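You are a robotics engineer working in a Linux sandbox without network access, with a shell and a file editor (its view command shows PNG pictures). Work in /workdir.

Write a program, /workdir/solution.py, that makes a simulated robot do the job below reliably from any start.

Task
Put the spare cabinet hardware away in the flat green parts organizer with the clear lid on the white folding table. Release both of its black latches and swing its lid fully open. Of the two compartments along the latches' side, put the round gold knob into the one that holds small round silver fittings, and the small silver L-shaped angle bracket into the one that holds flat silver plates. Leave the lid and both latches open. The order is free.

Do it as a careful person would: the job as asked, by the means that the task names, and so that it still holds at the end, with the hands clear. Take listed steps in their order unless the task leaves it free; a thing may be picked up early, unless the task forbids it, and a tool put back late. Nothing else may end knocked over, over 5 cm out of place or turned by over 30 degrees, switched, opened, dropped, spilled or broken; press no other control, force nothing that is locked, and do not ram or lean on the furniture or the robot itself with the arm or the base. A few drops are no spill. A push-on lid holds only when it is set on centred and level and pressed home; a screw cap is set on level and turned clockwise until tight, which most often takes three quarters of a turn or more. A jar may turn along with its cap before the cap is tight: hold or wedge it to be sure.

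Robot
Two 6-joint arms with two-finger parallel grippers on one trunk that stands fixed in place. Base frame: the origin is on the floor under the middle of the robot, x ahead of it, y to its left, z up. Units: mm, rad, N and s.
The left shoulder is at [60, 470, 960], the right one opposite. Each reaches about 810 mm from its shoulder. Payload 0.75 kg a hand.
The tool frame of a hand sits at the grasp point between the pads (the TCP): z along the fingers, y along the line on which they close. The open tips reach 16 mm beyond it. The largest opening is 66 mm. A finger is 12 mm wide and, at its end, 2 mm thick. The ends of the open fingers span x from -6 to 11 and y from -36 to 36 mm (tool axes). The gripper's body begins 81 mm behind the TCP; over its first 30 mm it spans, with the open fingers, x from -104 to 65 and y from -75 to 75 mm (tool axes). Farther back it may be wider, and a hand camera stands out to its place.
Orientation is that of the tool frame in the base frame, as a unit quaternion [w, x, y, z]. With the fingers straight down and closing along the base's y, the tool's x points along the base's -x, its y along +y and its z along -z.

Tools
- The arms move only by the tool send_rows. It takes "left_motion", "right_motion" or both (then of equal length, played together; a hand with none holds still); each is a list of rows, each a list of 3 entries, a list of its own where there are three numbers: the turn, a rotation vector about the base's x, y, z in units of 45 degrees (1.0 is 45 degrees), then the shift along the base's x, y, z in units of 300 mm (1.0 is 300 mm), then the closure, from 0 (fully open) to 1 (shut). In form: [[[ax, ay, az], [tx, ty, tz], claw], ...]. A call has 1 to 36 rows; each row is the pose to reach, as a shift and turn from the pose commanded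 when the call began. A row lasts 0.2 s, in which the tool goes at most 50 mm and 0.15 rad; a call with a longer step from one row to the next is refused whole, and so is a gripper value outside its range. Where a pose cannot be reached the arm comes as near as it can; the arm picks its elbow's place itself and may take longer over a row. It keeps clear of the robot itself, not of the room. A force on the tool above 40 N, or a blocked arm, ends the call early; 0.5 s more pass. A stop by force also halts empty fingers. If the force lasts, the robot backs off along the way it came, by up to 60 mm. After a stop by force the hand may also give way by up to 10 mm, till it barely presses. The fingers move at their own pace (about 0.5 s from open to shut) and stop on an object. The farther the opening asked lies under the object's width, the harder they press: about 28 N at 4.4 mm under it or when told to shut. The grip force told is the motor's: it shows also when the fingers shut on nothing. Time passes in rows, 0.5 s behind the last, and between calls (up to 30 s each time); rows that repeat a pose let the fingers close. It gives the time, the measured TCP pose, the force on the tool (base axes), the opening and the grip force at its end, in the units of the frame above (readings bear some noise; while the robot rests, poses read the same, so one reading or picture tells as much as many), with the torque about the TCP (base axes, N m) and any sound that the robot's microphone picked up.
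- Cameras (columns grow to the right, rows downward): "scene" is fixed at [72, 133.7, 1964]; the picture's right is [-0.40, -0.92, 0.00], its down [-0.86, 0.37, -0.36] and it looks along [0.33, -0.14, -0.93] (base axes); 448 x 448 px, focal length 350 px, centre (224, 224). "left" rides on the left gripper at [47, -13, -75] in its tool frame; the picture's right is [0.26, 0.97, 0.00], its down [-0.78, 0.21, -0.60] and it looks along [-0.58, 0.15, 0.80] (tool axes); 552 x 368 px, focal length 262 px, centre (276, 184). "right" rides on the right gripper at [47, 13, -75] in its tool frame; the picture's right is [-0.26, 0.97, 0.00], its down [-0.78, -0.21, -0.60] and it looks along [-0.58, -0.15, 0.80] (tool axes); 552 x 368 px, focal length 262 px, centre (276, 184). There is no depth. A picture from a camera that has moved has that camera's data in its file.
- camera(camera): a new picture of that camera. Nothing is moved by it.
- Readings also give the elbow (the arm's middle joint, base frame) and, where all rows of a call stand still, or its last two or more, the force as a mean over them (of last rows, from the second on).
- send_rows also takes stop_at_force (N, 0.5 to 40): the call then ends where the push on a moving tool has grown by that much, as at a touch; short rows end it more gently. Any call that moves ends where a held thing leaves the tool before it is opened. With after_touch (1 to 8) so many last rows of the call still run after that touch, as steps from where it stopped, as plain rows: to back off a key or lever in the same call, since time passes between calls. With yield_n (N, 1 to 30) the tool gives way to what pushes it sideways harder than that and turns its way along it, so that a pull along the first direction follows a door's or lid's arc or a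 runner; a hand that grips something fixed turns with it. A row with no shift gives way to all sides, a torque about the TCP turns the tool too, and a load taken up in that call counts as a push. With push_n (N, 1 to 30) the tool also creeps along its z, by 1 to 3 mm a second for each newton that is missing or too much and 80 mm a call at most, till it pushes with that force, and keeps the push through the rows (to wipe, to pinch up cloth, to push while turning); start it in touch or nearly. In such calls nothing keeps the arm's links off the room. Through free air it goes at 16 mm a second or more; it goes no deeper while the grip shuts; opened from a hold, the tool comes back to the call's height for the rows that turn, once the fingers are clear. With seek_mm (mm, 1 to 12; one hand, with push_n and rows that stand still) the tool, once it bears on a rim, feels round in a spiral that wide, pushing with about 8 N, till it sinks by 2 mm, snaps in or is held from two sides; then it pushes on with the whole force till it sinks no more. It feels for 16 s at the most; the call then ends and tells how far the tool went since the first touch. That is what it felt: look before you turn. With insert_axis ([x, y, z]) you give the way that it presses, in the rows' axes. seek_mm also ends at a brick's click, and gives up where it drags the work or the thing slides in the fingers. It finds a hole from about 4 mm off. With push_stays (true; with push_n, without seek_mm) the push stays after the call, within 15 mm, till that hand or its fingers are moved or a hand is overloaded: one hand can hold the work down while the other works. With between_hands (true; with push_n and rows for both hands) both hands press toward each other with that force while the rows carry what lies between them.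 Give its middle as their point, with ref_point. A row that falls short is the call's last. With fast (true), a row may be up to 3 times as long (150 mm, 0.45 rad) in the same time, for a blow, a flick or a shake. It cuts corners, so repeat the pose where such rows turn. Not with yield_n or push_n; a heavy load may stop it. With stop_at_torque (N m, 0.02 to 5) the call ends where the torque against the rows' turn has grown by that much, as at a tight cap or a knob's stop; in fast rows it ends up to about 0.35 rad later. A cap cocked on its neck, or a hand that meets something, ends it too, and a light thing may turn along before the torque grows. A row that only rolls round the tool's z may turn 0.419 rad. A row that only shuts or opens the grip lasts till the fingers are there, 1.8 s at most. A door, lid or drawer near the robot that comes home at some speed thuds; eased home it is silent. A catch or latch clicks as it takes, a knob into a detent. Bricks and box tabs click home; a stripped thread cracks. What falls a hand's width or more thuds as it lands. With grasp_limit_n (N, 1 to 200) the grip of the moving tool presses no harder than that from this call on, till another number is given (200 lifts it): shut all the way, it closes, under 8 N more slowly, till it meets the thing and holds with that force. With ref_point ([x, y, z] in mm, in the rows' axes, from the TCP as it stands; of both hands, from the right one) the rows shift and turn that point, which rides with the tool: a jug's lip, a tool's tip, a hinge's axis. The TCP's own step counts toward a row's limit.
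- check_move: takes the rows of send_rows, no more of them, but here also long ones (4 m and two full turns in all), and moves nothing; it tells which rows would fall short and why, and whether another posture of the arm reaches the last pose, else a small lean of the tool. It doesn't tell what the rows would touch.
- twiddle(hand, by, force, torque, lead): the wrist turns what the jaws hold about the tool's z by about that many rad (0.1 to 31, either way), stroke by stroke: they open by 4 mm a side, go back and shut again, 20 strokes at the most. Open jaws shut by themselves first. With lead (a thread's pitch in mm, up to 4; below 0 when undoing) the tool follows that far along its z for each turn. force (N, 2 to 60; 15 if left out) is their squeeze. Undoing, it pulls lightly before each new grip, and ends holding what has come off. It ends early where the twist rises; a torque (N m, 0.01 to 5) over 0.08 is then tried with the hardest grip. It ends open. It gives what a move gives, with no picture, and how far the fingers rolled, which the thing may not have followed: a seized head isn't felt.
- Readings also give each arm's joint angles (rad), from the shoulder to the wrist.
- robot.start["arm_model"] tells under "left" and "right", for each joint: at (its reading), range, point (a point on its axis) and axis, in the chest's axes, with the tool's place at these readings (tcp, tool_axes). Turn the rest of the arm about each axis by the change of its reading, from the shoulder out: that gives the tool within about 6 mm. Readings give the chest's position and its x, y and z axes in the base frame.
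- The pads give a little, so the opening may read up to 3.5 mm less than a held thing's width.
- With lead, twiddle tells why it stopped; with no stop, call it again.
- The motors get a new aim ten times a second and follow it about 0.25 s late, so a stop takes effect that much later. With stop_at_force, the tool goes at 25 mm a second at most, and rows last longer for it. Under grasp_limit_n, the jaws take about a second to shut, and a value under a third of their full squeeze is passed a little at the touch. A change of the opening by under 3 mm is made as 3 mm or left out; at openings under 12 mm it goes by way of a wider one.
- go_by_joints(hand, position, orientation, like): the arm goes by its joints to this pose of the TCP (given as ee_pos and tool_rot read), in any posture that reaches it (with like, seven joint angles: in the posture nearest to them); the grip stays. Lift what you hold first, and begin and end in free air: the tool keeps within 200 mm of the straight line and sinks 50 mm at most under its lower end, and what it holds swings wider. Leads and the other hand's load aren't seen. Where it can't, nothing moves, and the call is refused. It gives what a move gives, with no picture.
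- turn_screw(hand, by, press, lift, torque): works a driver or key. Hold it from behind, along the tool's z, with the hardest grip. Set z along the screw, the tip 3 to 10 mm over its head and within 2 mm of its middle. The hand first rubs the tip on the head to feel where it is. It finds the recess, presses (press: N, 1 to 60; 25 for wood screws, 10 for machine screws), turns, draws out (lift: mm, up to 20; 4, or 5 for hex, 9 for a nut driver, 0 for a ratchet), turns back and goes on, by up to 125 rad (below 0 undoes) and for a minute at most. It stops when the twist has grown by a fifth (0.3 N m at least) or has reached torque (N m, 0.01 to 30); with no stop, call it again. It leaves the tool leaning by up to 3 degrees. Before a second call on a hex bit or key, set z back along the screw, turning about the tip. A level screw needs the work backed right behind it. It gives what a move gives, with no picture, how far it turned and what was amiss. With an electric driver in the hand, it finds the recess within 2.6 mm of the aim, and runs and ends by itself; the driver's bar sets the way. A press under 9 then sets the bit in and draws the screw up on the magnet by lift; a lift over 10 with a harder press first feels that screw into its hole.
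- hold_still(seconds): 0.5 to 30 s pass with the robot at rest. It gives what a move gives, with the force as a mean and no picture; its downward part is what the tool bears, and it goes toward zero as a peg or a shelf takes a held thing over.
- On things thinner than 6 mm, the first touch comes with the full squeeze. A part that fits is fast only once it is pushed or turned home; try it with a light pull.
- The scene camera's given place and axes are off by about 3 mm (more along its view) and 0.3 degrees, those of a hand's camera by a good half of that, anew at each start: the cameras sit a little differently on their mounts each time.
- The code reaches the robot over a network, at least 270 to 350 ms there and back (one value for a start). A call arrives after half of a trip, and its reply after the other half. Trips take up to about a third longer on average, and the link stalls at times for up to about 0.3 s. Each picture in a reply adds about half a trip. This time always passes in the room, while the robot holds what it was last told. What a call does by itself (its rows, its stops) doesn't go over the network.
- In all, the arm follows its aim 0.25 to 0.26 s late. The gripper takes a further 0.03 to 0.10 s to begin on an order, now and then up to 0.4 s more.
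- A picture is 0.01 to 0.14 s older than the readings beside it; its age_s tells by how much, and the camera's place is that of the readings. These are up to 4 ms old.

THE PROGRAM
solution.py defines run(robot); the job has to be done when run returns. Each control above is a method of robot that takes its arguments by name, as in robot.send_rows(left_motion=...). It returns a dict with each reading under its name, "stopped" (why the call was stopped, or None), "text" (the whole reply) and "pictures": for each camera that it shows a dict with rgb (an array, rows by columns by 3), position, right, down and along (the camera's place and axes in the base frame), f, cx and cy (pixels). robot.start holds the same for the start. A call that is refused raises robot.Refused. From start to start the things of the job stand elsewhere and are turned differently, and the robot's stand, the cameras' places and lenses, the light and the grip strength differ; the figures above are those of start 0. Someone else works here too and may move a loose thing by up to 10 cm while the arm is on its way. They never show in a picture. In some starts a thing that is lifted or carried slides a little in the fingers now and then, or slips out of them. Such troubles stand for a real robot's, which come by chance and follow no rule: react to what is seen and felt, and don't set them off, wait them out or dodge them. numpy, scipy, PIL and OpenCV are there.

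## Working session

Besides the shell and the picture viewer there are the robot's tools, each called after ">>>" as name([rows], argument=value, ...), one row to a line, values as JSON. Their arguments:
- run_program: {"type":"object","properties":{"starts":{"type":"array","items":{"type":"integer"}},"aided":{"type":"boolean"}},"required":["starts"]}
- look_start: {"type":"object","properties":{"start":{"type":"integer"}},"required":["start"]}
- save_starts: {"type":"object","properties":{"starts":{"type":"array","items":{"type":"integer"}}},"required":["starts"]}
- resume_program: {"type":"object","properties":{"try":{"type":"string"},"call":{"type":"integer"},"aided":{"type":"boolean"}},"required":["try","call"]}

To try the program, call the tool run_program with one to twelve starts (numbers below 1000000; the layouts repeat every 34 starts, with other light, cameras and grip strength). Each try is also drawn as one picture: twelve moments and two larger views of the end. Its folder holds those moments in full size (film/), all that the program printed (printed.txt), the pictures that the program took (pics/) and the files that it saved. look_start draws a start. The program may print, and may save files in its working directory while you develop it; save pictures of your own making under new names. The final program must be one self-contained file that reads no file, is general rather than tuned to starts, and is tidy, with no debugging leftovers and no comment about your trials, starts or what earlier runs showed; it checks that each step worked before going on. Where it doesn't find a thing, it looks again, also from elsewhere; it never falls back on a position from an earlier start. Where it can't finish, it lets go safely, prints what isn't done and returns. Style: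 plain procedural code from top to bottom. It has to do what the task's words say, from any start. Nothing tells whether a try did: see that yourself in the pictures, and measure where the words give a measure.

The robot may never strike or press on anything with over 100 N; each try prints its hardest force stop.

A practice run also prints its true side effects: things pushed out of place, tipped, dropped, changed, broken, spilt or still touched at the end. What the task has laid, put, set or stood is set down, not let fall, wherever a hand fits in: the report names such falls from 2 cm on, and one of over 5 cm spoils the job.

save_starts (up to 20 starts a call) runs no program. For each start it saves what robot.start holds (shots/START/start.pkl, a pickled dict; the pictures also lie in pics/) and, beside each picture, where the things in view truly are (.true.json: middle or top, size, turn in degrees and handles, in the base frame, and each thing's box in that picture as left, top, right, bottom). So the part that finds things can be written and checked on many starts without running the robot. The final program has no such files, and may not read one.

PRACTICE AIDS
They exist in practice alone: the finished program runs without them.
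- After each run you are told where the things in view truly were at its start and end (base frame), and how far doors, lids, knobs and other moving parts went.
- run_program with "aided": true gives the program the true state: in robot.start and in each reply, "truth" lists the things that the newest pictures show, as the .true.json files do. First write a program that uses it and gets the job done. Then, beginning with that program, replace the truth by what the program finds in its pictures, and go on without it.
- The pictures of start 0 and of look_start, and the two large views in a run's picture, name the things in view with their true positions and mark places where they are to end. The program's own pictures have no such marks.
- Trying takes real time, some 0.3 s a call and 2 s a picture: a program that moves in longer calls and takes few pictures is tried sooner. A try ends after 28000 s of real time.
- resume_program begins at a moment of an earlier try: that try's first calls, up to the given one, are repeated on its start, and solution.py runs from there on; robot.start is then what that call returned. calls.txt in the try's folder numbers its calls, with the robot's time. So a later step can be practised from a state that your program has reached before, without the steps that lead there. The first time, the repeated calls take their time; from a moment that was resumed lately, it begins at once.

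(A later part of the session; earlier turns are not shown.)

>>> run_program(starts=[2056,2061,2077,2085,2098,2099,2100,2101,2102,2105,2106,2107], aided=true)

```text
start 2056: the program ran to its end; ended at 495 s after 271 calls; force stops 0; side effects: none; picture: runs/065_start2056/film.png
truly, at the start (base frame, mm): organizer left latch middle [571.0, 92.0, 957.0], turned to 0.0 degrees (shut 0.0, open 60.0); organizer right latch middle [441.0, 82.0, 957.0], turned to 0.0 degrees (shut 0.0, open 60.0); organizer lid middle [519.0, -70.0, 970.0], turned to -0.0 degrees (shut 0.0, open 105.0); brass cabinet knob middle [437.0, 180.0, 893.0], turned -3.0 degrees; organizer's front right compartment top [456.0, -1.0, 884.0], turned -173.0 degrees; angle bracket middle [488.0, 138.0, 900.0], turned 66.0 degrees; impact driver middle [480.0, -350.0, 1018.0], turned 10.0 degrees; impact driver direction switch middle [491.0, -352.0, 1039.0], slid to 0.0 (shut 0.0, open 7.0); green parts cup middle [420.0, 410.0, 935.0], turned -90.0 degrees; twist drill bit middle [400.0, -520.0, 884.0], turned -90.0 degrees; cam fitting middle [435.0, 425.0, 890.0], turned -93.0 degrees; impact driver chuck middle [559.0, -336.0, 1071.0], turned to 0.0 degrees (shut 0.0, open 360.0); carpenter pencil middle [417.0, 330.0, 883.0], turned 0.0 degrees; impact driver battery middle [485.0, -349.0, 908.0], turned 10.0 degrees; plinth clip pack middle [500.0, 540.0, 896.0], turned 0.0 degrees; impact driver battery release catch middle [544.0, -339.0, 908.0], turned to -0.0 degrees (shut 0.0, open 14.0)
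truly, at the end (base frame, mm): organizer left latch middle [534.0, 114.0, 941.0], turned to 60.0 degrees (shut 0.0, open 60.0); organizer right latch middle [405.0, 101.0, 941.0], turned to 60.0 degrees (shut 0.0, open 60.0); organizer lid middle [512.0, -294.0, 1105.0], turned to 105.0 degrees (shut 0.0, open 105.0); brass cabinet knob middle [437.0, -10.0, 897.0], turned 104.0 degrees; organizer's front right compartment top [425.0, -9.0, 884.0], turned -172.0 degrees; angle bracket middle [521.0, 6.0, 908.0], turned -153.0 degrees; organizer's front left compartment top [538.0, 3.0, 884.0], turned -172.0 degrees; twist drill bit middle [400.0, -520.0, 884.0], turned -90.0 degrees; impact driver middle [480.0, -350.0, 1018.0], turned 10.0 degrees; impact driver chuck middle [559.0, -336.0, 1071.0], turned to 0.0 degrees (shut 0.0, open 360.0); lid middle [650.0, -540.0, 1120.0], turned -90.0 degrees; carpenter pencil middle [418.0, 330.0, 883.0], turned 0.0 degrees; impact driver battery middle [485.0, -349.0, 908.0], turned 10.0 degrees
truly, parts that move: organizer left latch turns from 0 (shut) to 60 (open) degrees: 0 at the start, 0 to 60 on the way, 60 at the end; organizer right latch turns from 0 (shut) to 60 (open) degrees: 0 at the start, 0 to 60 on the way, 60 at the end; organizer lid turns from 0 (shut) to 105 (open) degrees: -0 at the start, -0 to 105 on the way, 105 at the end; impact driver direction switch slides from 0 (shut) to 7 (open) mm: 0 at the start, 0 to 0 on the way, 0 at the end; impact driver chuck turns from 0 (shut) to 360 (open) degrees: 0 at the start, 0 to 0 on the way, 0 at the end; impact driver battery release catch turns from 0 (shut) to 14 (open) degrees: -0 at the start, -0 to -0 on the way, -0 at the end; open hinge carton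 front flap turns from 0 (shut) to 120 (open) degrees: 62 at the start, 61.3 to 62 on the way, 61.3 at the end; open hinge carton right flap turns from 0 (shut) to 120 (open) degrees: 92.1 at the start, 92.1 to 92.1 on the way, 92.1 at the end
cpu 125 t 490

start 2061: the program ran to its end; ended at 455 s after 270 calls; force stops 0; side effects: none; picture: runs/065_start2061/film.png
truly, at the start (base frame, mm): organizer left latch middle [556.0, 70.0, 957.0], turned to 0.0 degrees (shut 0.0, open 60.0); organizer right latch middle [426.0, 79.0, 957.0], turned to 0.0 degrees (shut 0.0, open 60.0); organizer lid middle [480.0, -83.0, 970.0], turned to -0.0 degrees (shut 0.0, open 105.0); brass cabinet knob middle [513.0, 168.0, 893.0], turned -27.0 degrees; organizer's front right compartment top [428.0, -5.0, 884.0], turned 178.0 degrees; angle bracket middle [454.0, 129.0, 900.0], turned -143.0 degrees; organizer's front left compartment top [542.0, -13.0, 884.0], turned 178.0 degrees; impact driver middle [480.0, -350.0, 1018.0], turned 10.0 degrees; impact driver direction switch middle [491.0, -352.0, 1039.0], slid to 0.0 (shut 0.0, open 7.0); green parts cup middle [420.0, 410.0, 935.0], turned -90.0 degrees; cam fitting middle [405.0, 425.0, 890.0], turned -95.0 degrees; twist drill bit middle [400.0, -520.0, 884.0], turned -90.0 degrees; cam fitting middle [404.0, 396.0, 890.0], turned -88.0 degrees; cam fitting middle [435.0, 425.0, 890.0], turned -93.0 degrees; impact driver chuck middle [559.0, -336.0, 1071.0], turned to 0.0 degrees (shut 0.0, open 360.0); cam fitting middle [436.0, 394.0, 890.0], turned -93.0 degrees
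truly, at the end (base frame, mm): organizer left latch middle [518.0, 114.0, 941.0], turned to 60.0 degrees (shut 0.0, open 60.0); organizer right latch middle [389.0, 109.0, 941.0], turned to 60.0 degrees (shut 0.0, open 60.0); organizer lid middle [471.0, -292.0, 1105.0], turned to 105.0 degrees (shut 0.0, open 105.0); brass cabinet knob middle [399.0, 4.0, 897.0], turned -167.0 degrees; organizer's front right compartment top [401.0, -2.0, 884.0], turned -175.0 degrees; angle bracket middle [514.0, 6.0, 907.0], turned -147.0 degrees; organizer's front left compartment top [515.0, 3.0, 884.0], turned -175.0 degrees; green parts cup middle [420.0, 410.0, 935.0], turned -90.0 degrees; twist drill bit middle [400.0, -520.0, 884.0], turned -90.0 degrees; impact driver middle [480.0, -350.0, 1018.0], turned 10.0 degrees; cam fitting middle [405.0, 425.0, 890.0], turned -95.0 degrees; cam fitting middle [404.0, 396.0, 890.0], turned -88.0 degrees; cam fitting middle [435.0, 425.0, 890.0], turned -93.0 degrees; cam fitting middle [436.0, 394.0, 890.0], turned -93.0 degrees; impact driver chuck middle [559.0, -336.0, 1071.0], turned to 0.0 degrees (shut 0.0, open 360.0); lid middle [650.0, -540.0, 1120.0], turned -90.0 degrees
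truly, parts that move: organizer left latch turns from 0 (shut) to 60 (open) degrees: 0 at the start, 0 to 60 on the way, 60 at the end; organizer right latch turns from 0 (shut) to 60 (open) degrees: 0 at the start, 0 to 60 on the way, 60 at the end; organizer lid turns from 0 (shut) to 105 (open) degrees: -0 at the start, -0 to 105 on the way, 105 at the end; impact driver direction switch slides from 0 (shut) to 7 (open) mm: 0 at the start, 0 to 0 on the way, 0 at the end; impact driver chuck turns from 0 (shut) to 360 (open) degrees: 0 at the start, 0 to 0 on the way, 0 at the end; impact driver battery release catch turns from 0 (shut) to 14 (open) degrees: -0 at the start, -0 to -0 on the way, -0 at the end; impact driver trigger slides from 0 (shut) to 8 (open) mm: -0 at the start, -0 to -0 on the way, -0 at the end
cpu 89 t 451

start 2077: the program ran to its end; ended at 701 s after 367 calls; force stops 0; side effects: none; picture: runs/065_start2077/film.png
truly, at the start (base frame, mm): organizer left latch middle [600.0, -196.0, 957.0], turned to 0.0 degrees (shut 0.0, open 60.0); organizer right latch middle [518.0, -96.0, 957.0], turned to 0.0 degrees (shut 0.0, open 60.0); organizer lid middle [437.0, -246.0, 970.0], turned to -0.0 degrees (shut 0.0, open 105.0); brass cabinet knob middle [444.0, 15.0, 893.0], turned -28.0 degrees; organizer's front right compartment top [458.0, -155.0, 884.0], turned 131.0 degrees; angle bracket middle [345.0, 3.0, 900.0], turned -180.0 degrees; organizer's front left compartment top [531.0, -243.0, 884.0], turned 131.0 degrees; impact driver middle [430.0, -500.0, 1018.0], turned 10.0 degrees; impact driver chuck middle [509.0, -486.0, 1071.0], turned to 0.0 degrees (shut 0.0, open 360.0); impact driver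 battery middle [435.0, -499.0, 908.0], turned 10.0 degrees; door damper middle [390.0, -364.0, 891.0], turned 131.0 degrees; plinth clip pack middle [450.0, 390.0, 896.0], turned 0.0 degrees; impact driver battery release catch middle [494.0, -489.0, 908.0], turned to -0.0 degrees (shut 0.0, open 14.0); green parts cup middle [370.0, 260.0, 935.0], turned -90.0 degrees; fluted dowel middle [330.0, -291.0, 889.0], turned 134.0 degrees; door damper middle [439.0, -324.0, 891.0], turned 133.0 degrees
truly, at the end (base frame, mm): organizer left latch middle [588.0, -93.0, 941.0], turned to 60.0 degrees (shut 0.0, open 60.0); organizer right latch middle [478.0, -24.0, 941.0], turned to 60.0 degrees (shut 0.0, open 60.0); organizer lid middle [316.0, -399.0, 1105.0], turned to 104.9 degrees (shut 0.0, open 105.0); brass cabinet knob middle [425.0, -127.0, 897.0], turned 46.0 degrees; organizer's front right compartment top [425.0, -122.0, 884.0], turned 150.0 degrees; angle bracket middle [512.0, -176.0, 907.0], turned -29.0 degrees; organizer's front left compartment top [521.0, -183.0, 884.0], turned 150.0 degrees; impact driver middle [430.0, -500.0, 1018.0], turned 10.0 degrees; impact driver chuck middle [509.0, -486.0, 1071.0], turned to 0.0 degrees (shut 0.0, open 360.0); twist drill bit middle [350.0, -670.0, 884.0], turned -90.0 degrees; impact driver battery middle [435.0, -499.0, 908.0], turned 10.0 degrees; impact driver battery release catch middle [494.0, -489.0, 908.0], turned to -0.0 degrees (shut 0.0, open 14.0); lid middle [600.0, -690.0, 1120.0], turned -90.0 degrees; door damper middle [430.0, -336.0, 891.0], turned 148.0 degrees; fluted dowel middle [348.0, -283.0, 889.0], turned 151.0 degrees; fluted dowel middle [309.0, -257.0, 889.0], turned 145.0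 degrees
truly, parts that move: organizer left latch turns from 0 (shut) to 60 (open) degrees: 0 at the start, 0 to 60 on the way, 60 at the end; organizer right latch turns from 0 (shut) to 60 (open) degrees: 0 at the start, 0 to 60 on the way, 60 at the end; organizer lid turns from 0 (shut) to 105 (open) degrees: -0 at the start, -0 to 105 on the way, 104.9 at the end; impact driver chuck turns from 0 (shut) to 360 (open) degrees: 0 at the start, 0 to 0 on the way, 0 at the end; impact driver battery release catch turns from 0 (shut) to 14 (open) degrees: -0 at the start, -0 to -0 on the way, -0 at the end
cpu 128 t 696

start 2085: the program ran to its end; ended at 679 s after 320 calls; force stops 0; side effects: none; picture: runs/065_start2085/film.png
truly, at the start (base frame, mm): organizer left latch middle [328.0, -107.0, 957.0], turned to 0.0 degrees (shut 0.0, open 60.0); organizer right latch middle [457.0, -117.0, 957.0], turned to 0.0 degrees (shut 0.0, open 60.0); organizer lid middle [406.0, 45.0, 970.0], turned to -0.0 degrees (shut 0.0, open 105.0); brass cabinet knob middle [382.0, 277.0, 893.0], turned -122.0 degrees; organizer's front right compartment top [456.0, -33.0, 884.0], turned -3.0 degrees; angle bracket middle [311.0, 272.0, 900.0], turned 131.0 degrees; organizer's front left compartment top [343.0, -24.0, 884.0], turned -3.0 degrees; green parts cup middle [320.0, 510.0, 935.0], turned -90.0 degrees; lid middle [550.0, -440.0, 1120.0], turned -90.0 degrees; impact driver middle [380.0, -250.0, 1018.0], turned 10.0 degrees; cam fitting middle [304.0, 496.0, 890.0], turned -88.0 degrees; cam fitting middle [336.0, 494.0, 890.0], turned -93.0 degrees; cam fitting middle [305.0, 525.0, 890.0], turned -95.0 degrees; cam fitting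 middle [335.0, 525.0, 890.0], turned -93.0 degrees; carpenter pencil middle [317.0, 430.0, 883.0], turned 0.0 degrees; twist drill bit middle [300.0, -420.0, 884.0], turned -90.0 degrees
truly, at the end (base frame, mm): organizer left latch middle [266.0, -120.0, 941.0], turned to 60.0 degrees (shut 0.0, open 60.0); organizer right latch middle [389.0, -160.0, 941.0], turned to 60.0 degrees (shut 0.0, open 60.0); organizer lid middle [451.0, 245.0, 1105.0], turned to 105.0 degrees (shut 0.0, open 105.0); brass cabinet knob middle [414.0, -48.0, 897.0], turned -168.0 degrees; organizer's front right compartment top [416.0, -51.0, 884.0], turned -16.0 degrees; angle bracket middle [301.0, -20.0, 907.0], turned -85.0 degrees; organizer's front left compartment top [307.0, -16.0, 884.0], turned -16.0 degrees; green parts cup middle [320.0, 510.0, 935.0], turned -90.0 degrees; lid middle [550.0, -440.0, 1120.0], turned -90.0 degrees; twist drill bit middle [300.0, -420.0, 884.0], turned -90.0 degrees; carpenter pencil middle [317.0, 430.0, 883.0], turned 0.0 degrees; plinth clip pack middle [400.0, 640.0, 896.0], turned 0.0 degrees; impact driver middle [380.0, -250.0, 1018.0], turned 10.0 degrees; water bottle middle [550.0, -440.0, 1001.0], turned -90.0 degrees; cup hinge middle [350.0, 350.0, 888.0], turned -30.0 degrees; impact driver chuck middle [459.0, -236.0, 1071.0], turned to 0.0 degrees (shut 0.0, open 360.0)
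truly, parts that move: organizer left latch turns from 0 (shut) to 60 (open) degrees: 0 at the start, 0 to 60 on the way, 60 at the end; organizer right latch turns from 0 (shut) to 60 (open) degrees: 0 at the start, 0 to 60 on the way, 60 at the end; organizer lid turns from 0 (shut) to 105 (open) degrees: -0 at the start, -0 to 105 on the way, 105 at the end; impact driver chuck turns from 0 (shut) to 360 (open) degrees: 0 at the start, 0 to 0 on the way, 0 at the end; open hinge carton front flap turns from 0 (shut) to 120 (open) degrees: 62 at the start, 61.4 to 62 on the way, 61.4 at the end; open hinge carton right flap turns from 0 (shut) to 120 (open) degrees: 92 at the start, 92 to 92 on the way, 92 at the end; impact driver direction switch slides from 0 (shut) to 7 (open) mm: 0 at the start, 0 to 0 on the way, 0 at the end; impact driver battery release catch turns from 0 (shut) to 14 (open) degrees: -0 at the start, -0 to -0 on the way, -0 at the end
cpu 217 t 674

start 2098: the program ran to its end; ended at 683 s after 370 calls; force stops 0; side effects: none; picture: runs/065_start2098/film.png
truly, at the start (base frame, mm): organizer left latch middle [445.0, -142.0, 957.0], turned to 0.0 degrees (shut 0.0, open 60.0); organizer right latch middle [575.0, -130.0, 957.0], turned to 0.0 degrees (shut 0.0, open 60.0); organizer lid middle [495.0, 21.0, 970.0], turned to -0.0 degrees (shut 0.0, open 105.0); brass cabinet knob middle [496.0, 242.0, 893.0], turned 1.0 degrees; organizer's front right compartment top [559.0, -47.0, 884.0], turned 7.0 degrees; angle bracket middle [372.0, 261.0, 900.0], turned 149.0 degrees; green parts cup middle [420.0, 510.0, 935.0], turned -90.0 degrees; twist drill bit middle [400.0, -420.0, 884.0], turned -90.0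 degrees; cam fitting middle [436.0, 494.0, 890.0], turned -93.0 degrees; carpenter pencil middle [417.0, 430.0, 883.0], turned 0.0 degrees; cam fitting middle [435.0, 525.0, 890.0], turned -93.0 degrees; impact driver middle [480.0, -250.0, 1018.0], turned 10.0 degrees; impact driver direction switch middle [491.0, -252.0, 1039.0], slid to 0.0 (shut 0.0, open 7.0); cup hinge middle [450.0, 350.0, 888.0], turned -30.0 degrees; lid middle [650.0, -440.0, 1120.0], turned -90.0 degrees; impact driver chuck middle [559.0, -236.0, 1071.0], turned to 0.0 degrees (shut 0.0, open 360.0)
truly, at the end (base frame, mm): organizer left latch middle [381.0, -145.0, 941.0], turned to 60.0 degrees (shut 0.0, open 60.0); organizer right latch middle [510.0, -158.0, 941.0], turned to 60.0 degrees (shut 0.0, open 60.0); organizer lid middle [486.0, 248.0, 1106.0], turned to 104.1 degrees (shut 0.0, open 105.0); brass cabinet knob middle [510.0, -48.0, 897.0], turned -174.0 degrees; organizer's front right compartment top [513.0, -46.0, 884.0], turned -4.0 degrees; angle bracket middle [393.0, -42.0, 906.0], turned -104.0 degrees; organizer's front left compartment top [400.0, -35.0, 884.0], turned -4.0 degrees; twist drill bit middle [400.0, -420.0, 884.0], turned -90.0 degrees; impact driver middle [480.0, -250.0, 1018.0], turned 10.0 degrees; cup hinge middle [450.0, 350.0, 888.0], turned -30.0 degrees
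truly, parts that move: organizer left latch turns from 0 (shut) to 60 (open) degrees: 0 at the start, 0 to 60 on the way, 60 at the end; organizer right latch turns from 0 (shut) to 60 (open) degrees: 0 at the start, 0 to 60 on the way, 60 at the end; organizer lid turns from 0 (shut) to 105 (open) degrees: -0 at the start, -0 to 104.1 on the way, 104.1 at the end; impact driver direction switch slides from 0 (shut) to 7 (open) mm: 0 at the start, 0 to 0 on the way, 0 at the end; impact driver chuck turns from 0 (shut) to 360 (open) degrees: 0 at the start, 0 to 0 on the way, 0 at the end; impact driver battery release catch turns from 0 (shut) to 14 (open) degrees: -0 at the start, -0 to -0 on the way, -0 at the end; impact driver trigger slides from 0 (shut) to 8 (open) mm: -0 at the start, -0 to -0 on the way, -0 at the end; open hinge carton front flap turns from 0 (shut) to 120 (open) degrees: 61.9 at the start, 61.2 to 61.9 on the way, 61.2 at the end
cpu 166 t 678

start 2099: the program ran to its end; ended at 316 s after 217 calls; force stops 0; side effects: none; picture: runs/065_start2099/film.png
truly, at the start (base frame, mm): organizer left latch middle [233.0, -51.0, 957.0], turned to 0.0 degrees (shut 0.0, open 60.0); organizer right latch middle [231.0, -181.0, 957.0], turned to 0.0 degrees (shut 0.0, open 60.0); organizer lid middle [390.0, -119.0, 970.0], turned to -0.0 degrees (shut 0.0, open 105.0); brass cabinet knob middle [405.0, 52.0, 893.0], turned -142.0 degrees; organizer's front right compartment top [315.0, -175.0, 884.0], turned -89.0 degrees; angle bracket middle [312.0, 73.0, 900.0], turned 115.0 degrees; organizer's front left compartment top [317.0, -61.0, 884.0], turned -89.0 degrees; impact driver middle [380.0, -450.0, 1018.0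], turned 10.0 degrees; impact driver chuck middle [459.0, -436.0, 1071.0], turned to 0.0 degrees (shut 0.0, open 360.0); impact driver battery middle [385.0, -449.0, 908.0], turned 10.0 degrees; plinth clip pack middle [400.0, 440.0, 896.0], turned 0.0 degrees; green parts cup middle [320.0, 310.0, 935.0], turned -90.0 degrees; lid middle [550.0, -640.0, 1120.0], turned -90.0 degrees; cam fitting middle [305.0, 325.0, 890.0], turned -95.0 degrees; cam fitting middle [335.0, 325.0, 890.0], turned -93.0 degrees; twist drill bit middle [300.0, -620.0, 884.0], turned -90.0 degrees
truly, at the end (base frame, mm): organizer left latch middle [221.0, -56.0, 941.0], turned to 60.0 degrees (shut 0.0, open 60.0); organizer right latch middle [221.0, -186.0, 941.0], turned to 60.0 degrees (shut 0.0, open 60.0); organizer lid middle [625.0, -122.0, 1105.0], turned to 105.0 degrees (shut 0.0, open 105.0); brass cabinet knob middle [338.0, -173.0, 897.0], turned 11.0 degrees; organizer's front right compartment top [332.0, -178.0, 884.0], turned -88.0 degrees; angle bracket middle [328.0, -66.0, 908.0], turned -164.0 degrees; organizer's front left compartment top [333.0, -64.0, 884.0], turned -88.0 degrees; impact driver middle [380.0, -450.0, 1018.0], turned 10.0 degrees; impact driver chuck middle [459.0, -436.0, 1071.0], turned to 0.0 degrees (shut 0.0, open 360.0); twist drill bit middle [300.0, -620.0, 884.0], turned -90.0 degrees; lid middle [550.0, -640.0, 1120.0], turned -90.0 degrees; impact driver battery middle [385.0, -449.0, 908.0], turned 10.0 degrees; plinth clip pack middle [400.0, 440.0, 896.0], turned 0.0 degrees; green parts cup middle [320.0, 310.0, 935.0], turned -90.0 degrees; water bottle middle [550.0, -640.0, 1001.0], turned -90.0 degrees; cam fitting middle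 [335.0, 325.0, 890.0], turned -93.0 degrees
truly, parts that move: organizer left latch turns from 0 (shut) to 60 (open) degrees: 0 at the start, 0 to 60 on the way, 60 at the end; organizer right latch turns from 0 (shut) to 60 (open) degrees: 0 at the start, 0 to 60 on the way, 60 at the end; organizer lid turns from 0 (shut) to 105 (open) degrees: -0 at the start, -0 to 105 on the way, 105 at the end; impact driver chuck turns from 0 (shut) to 360 (open) degrees: 0 at the start, 0 to 0 on the way, 0 at the end; impact driver direction switch slides from 0 (shut) to 7 (open) mm: 0 at the start, 0 to 0 on the way, 0 at the end; impact driver trigger slides from 0 (shut) to 8 (open) mm: -0 at the start, -0 to -0 on the way, -0 at the end; impact driver battery release catch turns from 0 (shut) to 14 (open) degrees: -0 at the start, -0 to -0 on the way, -0 at the end
cpu 33 t 312

start 2100: the program ran to its end; ended at 704 s after 357 calls; force stops 0; side effects: none; picture: runs/065_start2100/film.png
truly, at the start (base frame, mm): organizer left latch middle [478.0, -144.0, 957.0], turned to 0.0 degrees (shut 0.0, open 60.0); organizer right latch middle [559.0, -43.0, 957.0], turned to 0.0 degrees (shut 0.0, open 60.0); organizer lid middle [395.0, 5.0, 970.0], turned to -0.0 degrees (shut 0.0, open 105.0); brass cabinet knob middle [364.0, 255.0, 893.0], turned -137.0 degrees; angle bracket middle [288.0, 237.0, 900.0], turned 34.0 degrees; organizer's front left compartment top [417.0, -86.0, 884.0], turned 53.0 degrees; green parts cup middle [320.0, 510.0, 935.0], turned -90.0 degrees; lid middle [550.0, -440.0, 1120.0], turned -90.0 degrees; impact driver middle [380.0, -250.0, 1018.0], turned 10.0 degrees; cam fitting middle [304.0, 496.0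, 890.0], turned -88.0 degrees; cam fitting middle [336.0, 494.0, 890.0], turned -93.0 degrees; cam fitting middle [305.0, 525.0, 890.0], turned -95.0 degrees; cam fitting middle [335.0, 525.0, 890.0], turned -93.0 degrees; carpenter pencil middle [317.0, 430.0, 883.0], turned 0.0 degrees; twist drill bit middle [300.0, -420.0, 884.0], turned -90.0 degrees; impact driver chuck middle [459.0, -236.0, 1071.0], turned to 0.0 degrees (shut 0.0, open 360.0)
truly, at the end (base frame, mm): organizer left latch middle [426.0, -157.0, 941.0], turned to 60.0 degrees (shut 0.0, open 60.0); organizer right latch middle [537.0, -90.0, 941.0], turned to 60.0 degrees (shut 0.0, open 60.0); organizer lid middle [273.0, 222.0, 1105.0], turned to 105.0 degrees (shut 0.0, open 105.0); brass cabinet knob middle [471.0, 7.0, 897.0], turned 120.0 degrees; organizer's front right compartment top [473.0, 1.0, 884.0], turned 33.0 degrees; angle bracket middle [376.0, -67.0, 907.0], turned -20.0 degrees; organizer's front left compartment top [375.0, -57.0, 884.0], turned 33.0 degrees; green parts cup middle [320.0, 510.0, 935.0], turned -90.0 degrees; cam fitting middle [335.0, 525.0, 890.0], turned -93.0 degrees; carpenter pencil middle [318.0, 430.0, 883.0], turned 0.0 degrees; plinth clip pack middle [400.0, 640.0, 896.0], turned 0.0 degrees; twist drill bit middle [300.0, -420.0, 884.0], turned -90.0 degrees; impact driver middle [380.0, -250.0, 1018.0], turned 10.0 degrees; cup hinge middle [350.0, 350.0, 888.0], turned -30.0 degrees; water bottle middle [550.0, -440.0, 1001.0], turned -90.0 degrees; hinge pack middle [510.0, 425.0, 919.0], turned 9.0 degrees
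truly, parts that move: organizer left latch turns from 0 (shut) to 60 (open) degrees: 0 at the start, 0 to 60 on the way, 60 at the end; organizer right latch turns from 0 (shut) to 60 (open) degrees: 0 at the start, 0 to 60 on the way, 60 at the end; organizer lid turns from 0 (shut) to 105 (open) degrees: -0 at the start, -0 to 105 on the way, 105 at the end; impact driver chuck turns from 0 (shut) to 360 (open) degrees: 0 at the start, 0 to 0 on the way, 0 at the end; impact driver trigger slides from 0 (shut) to 8 (open) mm: -0 at the start, -0 to -0 on the way, -0 at the end; impact driver battery release catch turns from 0 (shut) to 14 (open) degrees: -0 at the start, -0 to -0 on the way, -0 at the end; impact driver direction switch slides from 0 (shut) to 7 (open) mm: 0 at the start, 0 to 0 on the way, 0 at the end; open hinge carton front flap turns from 0 (shut) to 120 (open) degrees: 62 at the start, 61.1 to 62 on the way, 61.1 at the end
cpu 143 t 698

start 2101: the program ran to its end; ended at 702 s after 432 calls; force stops 1, the hardest at 40 N; side effects: none; picture: runs/065_start2101/film.png
truly, at the start (base frame, mm): organizer left latch middle [562.0, 139.0, 957.0], turned to 0.0 degrees (shut 0.0, open 60.0); organizer right latch middle [432.0, 138.0, 957.0], turned to 0.0 degrees (shut 0.0, open 60.0); organizer lid middle [498.0, -19.0, 970.0], turned to -0.0 degrees (shut 0.0, open 105.0); brass cabinet knob middle [546.0, 207.0, 893.0], turned -70.0 degrees; angle bracket middle [475.0, 200.0, 900.0], turned 175.0 degrees; organizer's front left compartment top [555.0, 55.0, 884.0], turned -178.0 degrees; green parts cup middle [470.0, 460.0, 935.0], turned -90.0 degrees; cam fitting middle [455.0, 475.0, 890.0], turned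 -95.0 degrees; twist drill bit middle [450.0, -470.0, 884.0], turned -90.0 degrees; impact driver middle [530.0, -300.0, 1018.0], turned 10.0 degrees; cam fitting middle [485.0, 475.0, 890.0], turned -93.0 degrees; cam fitting middle [486.0, 444.0, 890.0], turned -93.0 degrees; carpenter pencil middle [467.0, 380.0, 883.0], turned 0.0 degrees; impact driver chuck middle [609.0, -286.0, 1071.0], turned to 0.0 degrees (shut 0.0, open 360.0); cup hinge middle [500.0, 300.0, 888.0], turned -30.0 degrees; plinth clip pack middle [550.0, 590.0, 896.0], turned 0.0 degrees
truly, at the end (base frame, mm): organizer left latch middle [466.0, 183.0, 941.0], turned to 60.0 degrees (shut 0.0, open 60.0); organizer right latch middle [346.0, 133.0, 941.0], turned to 60.0 degrees (shut 0.0, open 60.0); organizer lid middle [561.0, -214.0, 1105.0], turned to 104.8 degrees (shut 0.0, open 105.0); brass cabinet knob middle [383.0, 39.0, 898.0], turned 87.0 degrees; organizer's front right compartment top [396.0, 33.0, 884.0], turned -155.0 degrees; angle bracket middle [507.0, 81.0, 909.0], turned -121.0 degrees; organizer's front left compartment top [501.0, 77.0, 884.0], turned -155.0 degrees; green parts cup middle [470.0, 460.0, 935.0], turned -90.0 degrees; cam fitting middle [455.0, 475.0, 890.0], turned -95.0 degrees; twist drill bit middle [450.0, -470.0, 884.0], turned -90.0 degrees; cam fitting middle [485.0, 475.0, 890.0], turned -93.0 degrees; carpenter pencil middle [467.0, 380.0, 883.0], turned 0.0 degrees; plinth clip pack middle [550.0, 590.0, 896.0], turned 0.0 degrees; impact driver middle [530.0, -300.0, 1018.0], turned 10.0 degrees
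truly, parts that move: organizer left latch turns from 0 (shut) to 60 (open) degrees: 0 at the start, 0 to 60 on the way, 60 at the end; organizer right latch turns from 0 (shut) to 60 (open) degrees: 0 at the start, 0 to 60 on the way, 60 at the end; organizer lid turns from 0 (shut) to 105 (open) degrees: -0 at the start, -0 to 104.8 on the way, 104.8 at the end; impact driver chuck turns from 0 (shut) to 360 (open) degrees: 0 at the start, 0 to 0 on the way, 0 at the end; open hinge carton front flap turns from 0 (shut) to 120 (open) degrees: 62 at the start, 60.9 to 62 on the way, 60.9 at the end; impact driver direction switch slides from 0 (shut) to 7 (open) mm: 0 at the start, 0 to 0 on the way, 0 at the end; impact driver trigger slides from 0 (shut) to 8 (open) mm: -0 at the start, -0 to -0 on the way, -0 at the end; impact driver battery release catch turns from 0 (shut) to 14 (open) degrees: -0 at the start, -0 to -0 on the way, -0 at the end
cpu 122 t 700

start 2102: the program ran to its end; ended at 621 s after 309 calls; force stops 0; side effects: none; picture: runs/065_start2102/film.png
truly, at the start (base frame, mm): organizer left latch middle [454.0, -121.0, 957.0], turned to 0.0 degrees (shut 0.0, open 60.0); organizer right latch middle [583.0, -107.0, 957.0], turned to 0.0 degrees (shut 0.0, open 60.0); organizer lid middle [501.0, 43.0, 970.0], turned to -0.0 degrees (shut 0.0, open 105.0); brass cabinet knob middle [505.0, 304.0, 893.0], turned 104.0 degrees; angle bracket middle [445.0, 302.0, 900.0], turned 10.0 degrees; green parts cup middle [470.0, 560.0, 935.0], turned -90.0 degrees; carpenter pencil middle [467.0, 480.0, 883.0], turned 0.0 degrees; twist drill bit middle [450.0, -370.0, 884.0], turned -90.0 degrees; cam fitting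 middle [486.0, 544.0, 890.0], turned -93.0 degrees; cam fitting middle [485.0, 575.0, 890.0], turned -93.0 degrees; cup hinge middle [500.0, 400.0, 888.0], turned -30.0 degrees; impact driver middle [530.0, -200.0, 1018.0], turned 10.0 degrees; plinth clip pack middle [550.0, 690.0, 896.0], turned 0.0 degrees; impact driver chuck middle [609.0, -186.0, 1071.0], turned to 0.0 degrees (shut 0.0, open 360.0); hinge pack middle [640.0, 452.0, 893.0], turned 1.0 degrees; hinge pack middle [660.0, 475.0, 919.0], turned 9.0 degrees
truly, at the end (base frame, mm): organizer left latch middle [370.0, -95.0, 941.0], turned to 60.0 degrees (shut 0.0, open 60.0); organizer right latch middle [496.0, -129.0, 941.0], turned to 60.0 degrees (shut 0.0, open 60.0); organizer lid middle [538.0, 278.0, 1105.0], turned to 105.0 degrees (shut 0.0, open 105.0); brass cabinet knob middle [488.0, -13.0, 898.0], turned 138.0 degrees; organizer's front right compartment top [517.0, -20.0, 884.0], turned -13.0 degrees; angle bracket middle [403.0, 8.0, 909.0], turned 58.0 degrees; organizer's front left compartment top [407.0, 10.0, 884.0], turned -13.0 degrees; green parts cup middle [470.0, 560.0, 935.0], turned -90.0 degrees; carpenter pencil middle [468.0, 480.0, 883.0], turned 0.0 degrees; twist drill bit middle [450.0, -370.0, 884.0], turned -90.0 degrees; cup hinge middle [500.0, 400.0, 888.0], turned -30.0 degrees
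truly, parts that move: organizer left latch turns from 0 (shut) to 60 (open) degrees: 0 at the start, 0 to 60 on the way, 60 at the end; organizer right latch turns from 0 (shut) to 60 (open) degrees: 0 at the start, 0 to 60 on the way, 60 at the end; organizer lid turns from 0 (shut) to 105 (open) degrees: -0 at the start, -0 to 105 on the way, 105 at the end; impact driver chuck turns from 0 (shut) to 360 (open) degrees: 0 at the start, 0 to 0 on the way, 0 at the end; impact driver battery release catch turns from 0 (shut) to 14 (open) degrees: -0 at the start, -0 to -0 on the way, -0 at the end; open hinge carton front flap turns from 0 (shut) to 120 (open) degrees: 62 at the start, 62 to 62 on the way, 62 at the end; impact driver direction switch slides from 0 (shut) to 7 (open) mm: 0 at the start, 0 to 0 on the way, 0 at the end; impact driver trigger slides from 0 (shut) to 8 (open) mm: -0 at the start, -0 to -0 on the way, -0 at the end
cpu 154 t 616

start 2105: the program ran to its end; ended at 405 s after 231 calls; force stops 0; side effects: none; picture: runs/065_start2105/film.png
truly, at the start (base frame, mm): organizer left latch middle [578.0, 95.0, 957.0], turned to 0.0 degrees (shut 0.0, open 60.0); organizer right latch middle [449.0, 110.0, 957.0], turned to 0.0 degrees (shut 0.0, open 60.0); organizer lid middle [495.0, -54.0, 970.0], turned to -0.0 degrees (shut 0.0, open 105.0); brass cabinet knob middle [540.0, 213.0, 893.0], turned -149.0 degrees; angle bracket middle [465.0, 208.0, 900.0], turned 131.0 degrees; organizer's front left compartment top [560.0, 13.0, 884.0], turned 175.0 degrees; green parts cup middle [470.0, 460.0, 935.0], turned -90.0 degrees; twist drill bit middle [450.0, -470.0, 884.0], turned -90.0 degrees; impact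 driver middle [530.0, -300.0, 1018.0], turned 10.0 degrees; cam fitting middle [485.0, 475.0, 890.0], turned -93.0 degrees; cam fitting middle [486.0, 444.0, 890.0], turned -93.0 degrees; carpenter pencil middle [467.0, 380.0, 883.0], turned 0.0 degrees; impact driver chuck middle [609.0, -286.0, 1071.0], turned to 0.0 degrees (shut 0.0, open 360.0); cup hinge middle [500.0, 300.0, 888.0], turned -30.0 degrees; plinth clip pack middle [550.0, 590.0, 896.0], turned 0.0 degrees; impact driver battery middle [535.0, -299.0, 908.0], turned 10.0 degrees
truly, at the end (base frame, mm): organizer left latch middle [537.0, 151.0, 941.0], turned to 60.0 degrees (shut 0.0, open 60.0); organizer right latch middle [407.0, 148.0, 941.0], turned to 60.0 degrees (shut 0.0, open 60.0); organizer lid middle [483.0, -254.0, 1105.0], turned to 105.0 degrees (shut 0.0, open 105.0); brass cabinet knob middle [416.0, 37.0, 897.0], turned -88.0 degrees; organizer's front right compartment top [418.0, 36.0, 884.0], turned -177.0 degrees; angle bracket middle [522.0, 42.0, 910.0], turned -110.0 degrees; organizer's front left compartment top [532.0, 39.0, 884.0], turned -177.0 degrees; green parts cup middle [470.0, 460.0, 935.0], turned -90.0 degrees; twist drill bit middle [450.0, -470.0, 884.0], turned -90.0 degrees; carpenter pencil middle [467.0, 380.0, 883.0], turned 0.0 degrees; plinth clip pack middle [550.0, 590.0, 896.0], turned 0.0 degrees; impact driver middle [530.0, -300.0, 1018.0], turned 10.0 degrees
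truly, parts that move: organizer left latch turns from 0 (shut) to 60 (open) degrees: 0 at the start, 0 to 60 on the way, 60 at the end; organizer right latch turns from 0 (shut) to 60 (open) degrees: 0 at the start, 0 to 60 on the way, 60 at the end; organizer lid turns from 0 (shut) to 105 (open) degrees: -0 at the start, -0 to 105 on the way, 105 at the end; impact driver chuck turns from 0 (shut) to 360 (open) degrees: 0 at the start, 0 to 0 on the way, 0 at the end
cpu 76 t 400

start 2106: the program ran to its end; ended at 372 s after 228 calls; force stops 0; side effects: none; picture: runs/065_start2106/film.png
truly, at the start (base frame, mm): organizer left latch middle [495.0, 124.0, 957.0], turned to 0.0 degrees (shut 0.0, open 60.0); organizer right latch middle [365.0, 114.0, 957.0], turned to 0.0 degrees (shut 0.0, open 60.0); organizer lid middle [442.0, -38.0, 970.0], turned to -0.0 degrees (shut 0.0, open 105.0); brass cabinet knob middle [392.0, 200.0, 893.0], turned -106.0 degrees; angle bracket middle [317.0, 217.0, 900.0], turned -116.0 degrees; organizer's front left compartment top [493.0, 40.0, 884.0], turned -174.0 degrees; green parts cup middle [370.0, 460.0, 935.0], turned -90.0 degrees; impact driver middle [430.0, -300.0, 1018.0], turned 10.0 degrees; cam fitting middle [355.0, 475.0, 890.0], turned -95.0 degrees; cam fitting middle [354.0, 446.0, 890.0], turned -88.0 degrees; twist drill bit middle [350.0, -470.0, 884.0], turned -90.0 degrees; cam fitting middle [385.0, 475.0, 890.0], turned -93.0 degrees; cam fitting middle [386.0, 444.0, 890.0], turned -93.0 degrees; impact driver chuck middle [509.0, -286.0, 1071.0], turned to 0.0 degrees (shut 0.0, open 360.0); carpenter pencil middle [367.0, 380.0, 883.0], turned 0.0 degrees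; lid middle [600.0, -490.0, 1120.0], turned -90.0 degrees
truly, at the end (base frame, mm): organizer left latch middle [452.0, 171.0, 941.0], turned to 60.0 degrees (shut 0.0, open 60.0); organizer right latch middle [324.0, 143.0, 941.0], turned to 60.0 degrees (shut 0.0, open 60.0); organizer lid middle [473.0, -238.0, 1105.0], turned to 105.0 degrees (shut 0.0, open 105.0); brass cabinet knob middle [358.0, 33.0, 897.0], turned 108.0 degrees; organizer's front right compartment top [356.0, 36.0, 884.0], turned -166.0 degrees; angle bracket middle [465.0, 67.0, 907.0], turned -133.0 degrees; organizer's front left compartment top [467.0, 60.0, 884.0], turned -166.0 degrees; green parts cup middle [370.0, 460.0, 935.0], turned -90.0 degrees; cam fitting middle [354.0, 446.0, 890.0], turned -88.0 degrees; cam fitting middle [386.0, 444.0, 890.0], turned -93.0 degrees; twist drill bit middle [350.0, -470.0, 884.0], turned -90.0 degrees; plinth clip pack middle [450.0, 590.0, 896.0], turned 0.0 degrees; carpenter pencil middle [367.0, 380.0, 883.0], turned 0.0 degrees; impact driver middle [430.0, -300.0, 1018.0], turned 10.0 degrees; lid middle [600.0, -490.0, 1120.0], turned -90.0 degrees; impact driver chuck middle [509.0, -286.0, 1071.0], turned to 0.0 degrees (shut 0.0, open 360.0)
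truly, parts that move: organizer left latch turns from 0 (shut) to 60 (open) degrees: 0 at the start, 0 to 60 on the way, 60 at the end; organizer right latch turns from 0 (shut) to 60 (open) degrees: 0 at the start, 0 to 60 on the way, 60 at the end; organizer lid turns from 0 (shut) to 105 (open) degrees: -0 at the start, -0 to 105 on the way, 105 at the end; impact driver chuck turns from 0 (shut) to 360 (open) degrees: 0 at the start, 0 to 0 on the way, 0 at the end; impact driver direction switch slides from 0 (shut) to 7 (open) mm: 0 at the start, 0 to 0 on the way, 0 at the end; impact driver trigger slides from 0 (shut) to 8 (open) mm: -0 at the start, -0 to -0 on the way, -0 at the end; impact driver battery release catch turns from 0 (shut) to 14 (open) degrees: -0 at the start, -0 to -0 on the way, -0 at the end
cpu 63 t 367

start 2107: the program ran to its end; ended at 364 s after 215 calls; force stops 0; side effects: none; picture: runs/065_start2107/film.png
truly, at the start (base frame, mm): organizer left latch middle [216.0, -57.0, 957.0], turned to 0.0 degrees (shut 0.0, open 60.0); organizer right latch middle [215.0, -187.0, 957.0], turned to 0.0 degrees (shut 0.0, open 60.0); organizer lid middle [373.0, -123.0, 970.0], turned to -0.0 degrees (shut 0.0, open 105.0); brass cabinet knob middle [360.0, 90.0, 893.0], turned 70.0 degrees; organizer's front right compartment top [299.0, -179.0, 884.0], turned -89.0 degrees; angle bracket middle [297.0, 46.0, 900.0], turned -91.0 degrees; impact driver middle [380.0, -400.0, 1018.0], turned 10.0 degrees; impact driver chuck middle [459.0, -386.0, 1071.0], turned to 0.0 degrees (shut 0.0, open 360.0); green parts cup middle [320.0, 360.0, 935.0], turned -90.0 degrees; impact driver battery middle [385.0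, -399.0, 908.0], turned 10.0 degrees; lid middle [550.0, -590.0, 1120.0], turned -90.0 degrees; plinth clip pack middle [400.0, 490.0, 896.0], turned 0.0 degrees; cam fitting middle [305.0, 375.0, 890.0], turned -95.0 degrees; cam fitting middle [335.0, 375.0, 890.0], turned -93.0 degrees; twist drill bit middle [300.0, -570.0, 884.0], turned -90.0 degrees; cam fitting middle [304.0, 346.0, 890.0], turned -88.0 degrees
truly, at the end (base frame, mm): organizer left latch middle [210.0, -50.0, 941.0], turned to 60.0 degrees (shut 0.0, open 60.0); organizer right latch middle [205.0, -180.0, 941.0], turned to 60.0 degrees (shut 0.0, open 60.0); organizer lid middle [611.0, -131.0, 1105.0], turned to 105.0 degrees (shut 0.0, open 105.0); brass cabinet knob middle [326.0, -174.0, 897.0], turned -147.0 degrees; organizer's front right compartment top [316.0, -176.0, 884.0], turned -90.0 degrees; angle bracket middle [313.0, -61.0, 906.0], turned -1.0 degrees; organizer's front left compartment top [321.0, -62.0, 884.0], turned -90.0 degrees; impact driver direction switch middle [391.0, -402.0, 1039.0], slid to 0.0 (shut 0.0, open 7.0); impact driver middle [380.0, -400.0, 1018.0], turned 10.0 degrees; impact driver chuck middle [459.0, -386.0, 1071.0], turned to 0.0 degrees (shut 0.0, open 360.0); twist drill bit middle [300.0, -570.0, 884.0], turned -90.0 degrees; lid middle [550.0, -590.0, 1120.0], turned -90.0 degrees; green parts cup middle [320.0, 360.0, 935.0], turned -90.0 degrees; plinth clip pack middle [400.0, 490.0, 896.0], turned 0.0 degrees; impact driver battery middle [385.0, -399.0, 908.0], turned 10.0 degrees; cam fitting middle [305.0, 375.0, 890.0], turned -95.0 degrees
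truly, parts that move: organizer left latch turns from 0 (shut) to 60 (open) degrees: 0 at the start, 0 to 60 on the way, 60 at the end; organizer right latch turns from 0 (shut) to 60 (open) degrees: 0 at the start, 0 to 60 on the way, 60 at the end; organizer lid turns from 0 (shut) to 105 (open) degrees: -0 at the start, -0 to 105 on the way, 105 at the end; impact driver chuck turns from 0 (shut) to 360 (open) degrees: 0 at the start, 0 to 0 on the way, 0 at the end; impact driver battery release catch turns from 0 (shut) to 14 (open) degrees: -0 at the start, -0 to -0 on the way, -0 at the end; impact driver direction switch slides from 0 (shut) to 7 (open) mm: 0 at the start, 0 to 0 on the way, 0 at the end
cpu 70 t 359
```

```bash
cd /workdir; for d in runs/065_start*; do echo "== $d"; grep -n -i -E "Setback|UNHOOK|LOST|NOT HELD|stopped|isn't|Not done|Traceback|^home" $d/log.txt | cut -c1-200 | head -12; done
```

```text
== runs/065_start2056
== runs/065_start2061
== runs/065_start2077
== runs/065_start2085
== runs/065_start2098
== runs/065_start2099
== runs/065_start2100
== runs/065_start2101
100:in left t 256.8 tip [166.4 -68.2 981.5] F [1.1, -2.5, 3.4] w 0.0 stopped in row 1 (left hand): the force on the tool passed its limit at 40 N (the readings are from after the stop); the commanded 
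== runs/065_start2102
== runs/065_start2105
== runs/065_start2106
== runs/065_start2107
```

```bash
cd /workdir && cat dev/lg.sh; cat src/x_aid.py; sed -n 350,356p src/1_core.py; sed -n 1,40p src/2_see.py
```

```text
#!/bin/bash
# lg.sh run [grep -v pattern]
for d in /workdir/runs/$1_start*; do echo "== ${d##*start}"; grep -Ev "${2:-zzz}" $d/log.txt | sed -E 's/ (left|right) t [0-9.]+//; s/left latch/L/; s/right latch/R/; s/ +/ /g; s/\(the readings.*//' | cut -c1-${3:-150} | awk '/^ TRUE/{printf " |%s", substr($0,6); next}{printf "\n%s",$0}'; echo; done

# ======== dev helpers
import pickle, time
from PIL import Image
np.set_printoptions(precision=1, suppress=True, linewidth=170)
def truth(r,name):
    t=r.get('truth') or []
    if isinstance(t,dict): t=t['things']
    for x in t:
        if x['name']==name: return x
def parts(r):
    return [(x['name'][10:],x.get('now')) if 'now' in x else (x['centre'][:2],x['yaw']) for x in r['truth'] if x['name'].startswith('organizer ') or x['name']=='parts organizer']
def true_org(r):
    l=truth(r,'organizer lid'); a=np.array(l['axis']); u=unit([-a[1],a[0],0])
    o=np.array(l['pivot'])+161*u; o[2]=0
    return o,np.column_stack([u,np.cross(Z,u),Z])
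def snap(c,name):
    r=dict(now.robot.camera(camera=c))
    r['state']={k:v for k,v in now.reading.items() if k not in('pictures','text','truth')}
    pickle.dump(r,open(name+'.pkl','wb')); Image.fromarray(r['pictures'][c]['rgb']).save(name+'.png')
    return r
import builtins
LOG=[]
def print(*a):
    LOG.append(1)
    with open('log.txt','a') as f: builtins.print(*a,file=f)
def say(*a): print(*a); builtins.print(*a)
def begin(robot):
    now.robot, now.reading = robot, robot.start
    now.offset={h:np.zeros(3) for h in HANDS}; now.bias={h:np.zeros(6) for h in HANDS}
    now.aim={h:joints(h) for h in HANDS}; now.claw={h:0. for h in HANDS}; now.adrift={h:False for h in HANDS}; now.edge=260; now.loaded={h:False for h in HANDS}; now.calibrated={h:False for h in HANDS}; now.latch={-1:0.,1:0.}; now.lid=0.; now.cup=now.driver=None
def tell(h,tag=''):
    p,R=pose(h); t=now.reading['text']
    print(tag,h,'t',now.reading['t'],'tip',now.axes.T@(p+R@TIP-now.origin),'F',now.reading[h+'_force'],'w',width(h),now.reading['stopped'] or '', '' if t.startswith('t:') else t.split('t: ')[0], [l for l in t.split('\n') if 'sound' in l] or '')
def note(*a): print('   ',*[('%.2f'%x if isinstance(x,(float,np.floating)) else np.round(np.array(x,float),2).tolist() if isinstance(x,list) else x) for x in a])
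def spy(c='left'):
    if 'truth' not in now.robot.start: return
    r=now.robot.camera(camera=c); out=[]
    for x in r['truth']:
        if x['name'].startswith('organizer ') and 'now' in x: out.append('%s %.0f'%(x['name'][10:],x['now']))
    if truth(r,'organizer lid'):
        o,A=true_org(r); out+=['moved',(o-now.true0[0])@now.true0[1][:,:2],'%.1f'%np.degrees(rotvec(A@now.true0[1].T)[2])]
    print('      TRUE',*out)
def start_up(robot):
    begin(robot)
    if 'truth' in robot.start: now.true0=true_org(robot.start)
    V={c:view_of(c,p) for c,p in robot.start['pictures'].items()}
    find_organizer(V['scene']); survey(V['scene'],V['left'])

def dump_latch(view,side,hand):
    if 'truth' not in now.robot.start: return
    r=now.robot.camera(camera=hand); x=truth(r,'organizer %s latch'%('right' if side>0 else 'left'))
    if x: pickle.dump(dict(view={k:(v.astype('float16') if getattr(v,'size',0)>99 else v) for k,v in vars(view).items()},origin=now.origin,axes=now.axes,side=side,angle=x['now'],latch=dict(now.latch)),open('latch%03d.pkl'%len(LOG),'wb'))

def dump(name,**more):
    pack=lambda v:SimpleNamespace(**{k:(x.astype('float16') if getattr(x,'size',0)>999 else x) for k,x in vars(v).items()})
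    st={k:v for k,v in vars(now).items() if k not in('robot','table_views','reading','last_pic','dumped')}
    st['reading']={k:v for k,v in now.reading.items() if k not in('pictures','truth')}
    st['table_views']={h:[pack(v) for v in vs] for h,vs in now.table_views.items()}
    pickle.dump(dict(state=st,**{k:pack(v) if hasattr(v,'light') else v for k,v in more.items()}),open('%s%03d.pkl'%(name,len(LOG)),'wb'))

def dump_spot(view,thing,radius):
    if 'truth' not in now.robot.start or thing.name!='bracket' or getattr(now,'dumped',None) is view: return
    now.dumped=view
    x=truth(now.last_pic,'angle bracket')
    pickle.dump(dict(view={k:(v.astype('float16') if getattr(v,'size',0)>999 else v) for k,v in vars(view).items()},origin=now.origin,axes=now.axes,edge=now.edge,spot=thing.spot,levels=thing.levels,radius=radius,true=x),open('spot%03d.pkl'%len(LOG),'wb'))

def dev_trace():
    import traceback; print(traceback.format_exc()[-700:])
        via = np.vstack([PARKED[hand], via[within_limits(via)]])
        via = via[path_gap(hand, via, via, opening, boxes, 1) > least][:count]
        way = shortest_way(hand, np.vstack([ends, via]), 8, opening, boxes)
        if way is not None:
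            return shortest_way(hand, np.vstack([ends, way[1:-1]]), len(way), opening, boxes)
    dump('route', hand=hand, goal=goal, opening=opening, boxes=boxes)
    raise Trouble(f"the {hand} arm has no clear way")


# ---------------------------------------------------------------- pictures

def mount(hand):
    """Place and axes of a hand's camera in its tool frame."""
    picture = now.robot.start["pictures"][hand]
    p = np.array(now.robot.start[hand + "_ee_pos"])
    R = Rotation.from_quat(np.roll(now.robot.start[hand + "_tool_rot"], -1)).as_matrix()
    return R.T @ (picture["position"] - p), R.T @ camera_axes(picture)


def camera_axes(picture):
    return Rotation.from_matrix(np.column_stack([picture[k] for k in ("right", "down", "along")])).as_matrix()


def view_of(camera, picture):
    """A picture with its camera, the pixels that no arm covers, and its tints against the white table."""
    arms = {hand: body(hand, joints(hand), width(hand)) for hand in HANDS}
    if camera == "scene":
        eye, axes = np.array(picture["position"]), camera_axes(picture)
    else:
        (p, R), (place, axes) = pose(camera), mount(camera)
        eye, axes = p + R @ place, R @ axes
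        arms[camera] = arms[camera][0][:FINGERS], arms[camera][1][:FINGERS] - 8
    logs = np.log(picture["rgb"].astype(np.float32) + 20)
    view = SimpleNamespace(eye=eye, axes=axes, f=picture["f"], size=np.array(logs.shape[1::-1]),
                           centre=np.array([picture["cx"], picture["cy"]]) - 0.5, close=camera != "scene")
    pixels = np.stack(np.meshgrid(*(np.arange(1.5, n, 4) for n in view.size)), -1)
    centres, radii = (np.concatenate(part) for part in zip(*arms.values()))
    along = rays(view, pixels) @ (centres - eye).T
    clear = ~np.any((norm(centres - eye) ** 2 - along ** 2 < (radii + 10) ** 2) & (along > 0), -1)
    view.clear = cv2.resize(clear.astype(np.float32), view.size.tolist())
    on_table = clear & np.all(np.abs(on_level(view, pixels, TABLE)[..., :2] - [480, 0]) < [200, 500], -1)
    colours = sample(logs, pixels[on_table if on_table.sum() > 200 else clear])
    level, unclipped = np.percentile(colours.mean(-1), 85), colours[colours.max(-1) < np.log(270)]
    white = np.median(unclipped[unclipped.mean(-1) >= min(level - 0.17, np.percentile(unclipped.mean(-1), 95))], 0)
    logs -= white - white.mean() + level
    logs[picture["rgb"].min(-1) > 249] = 0
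    view.light, view.warm = logs.mean(-1), logs[..., 0] - logs[..., 2]
```

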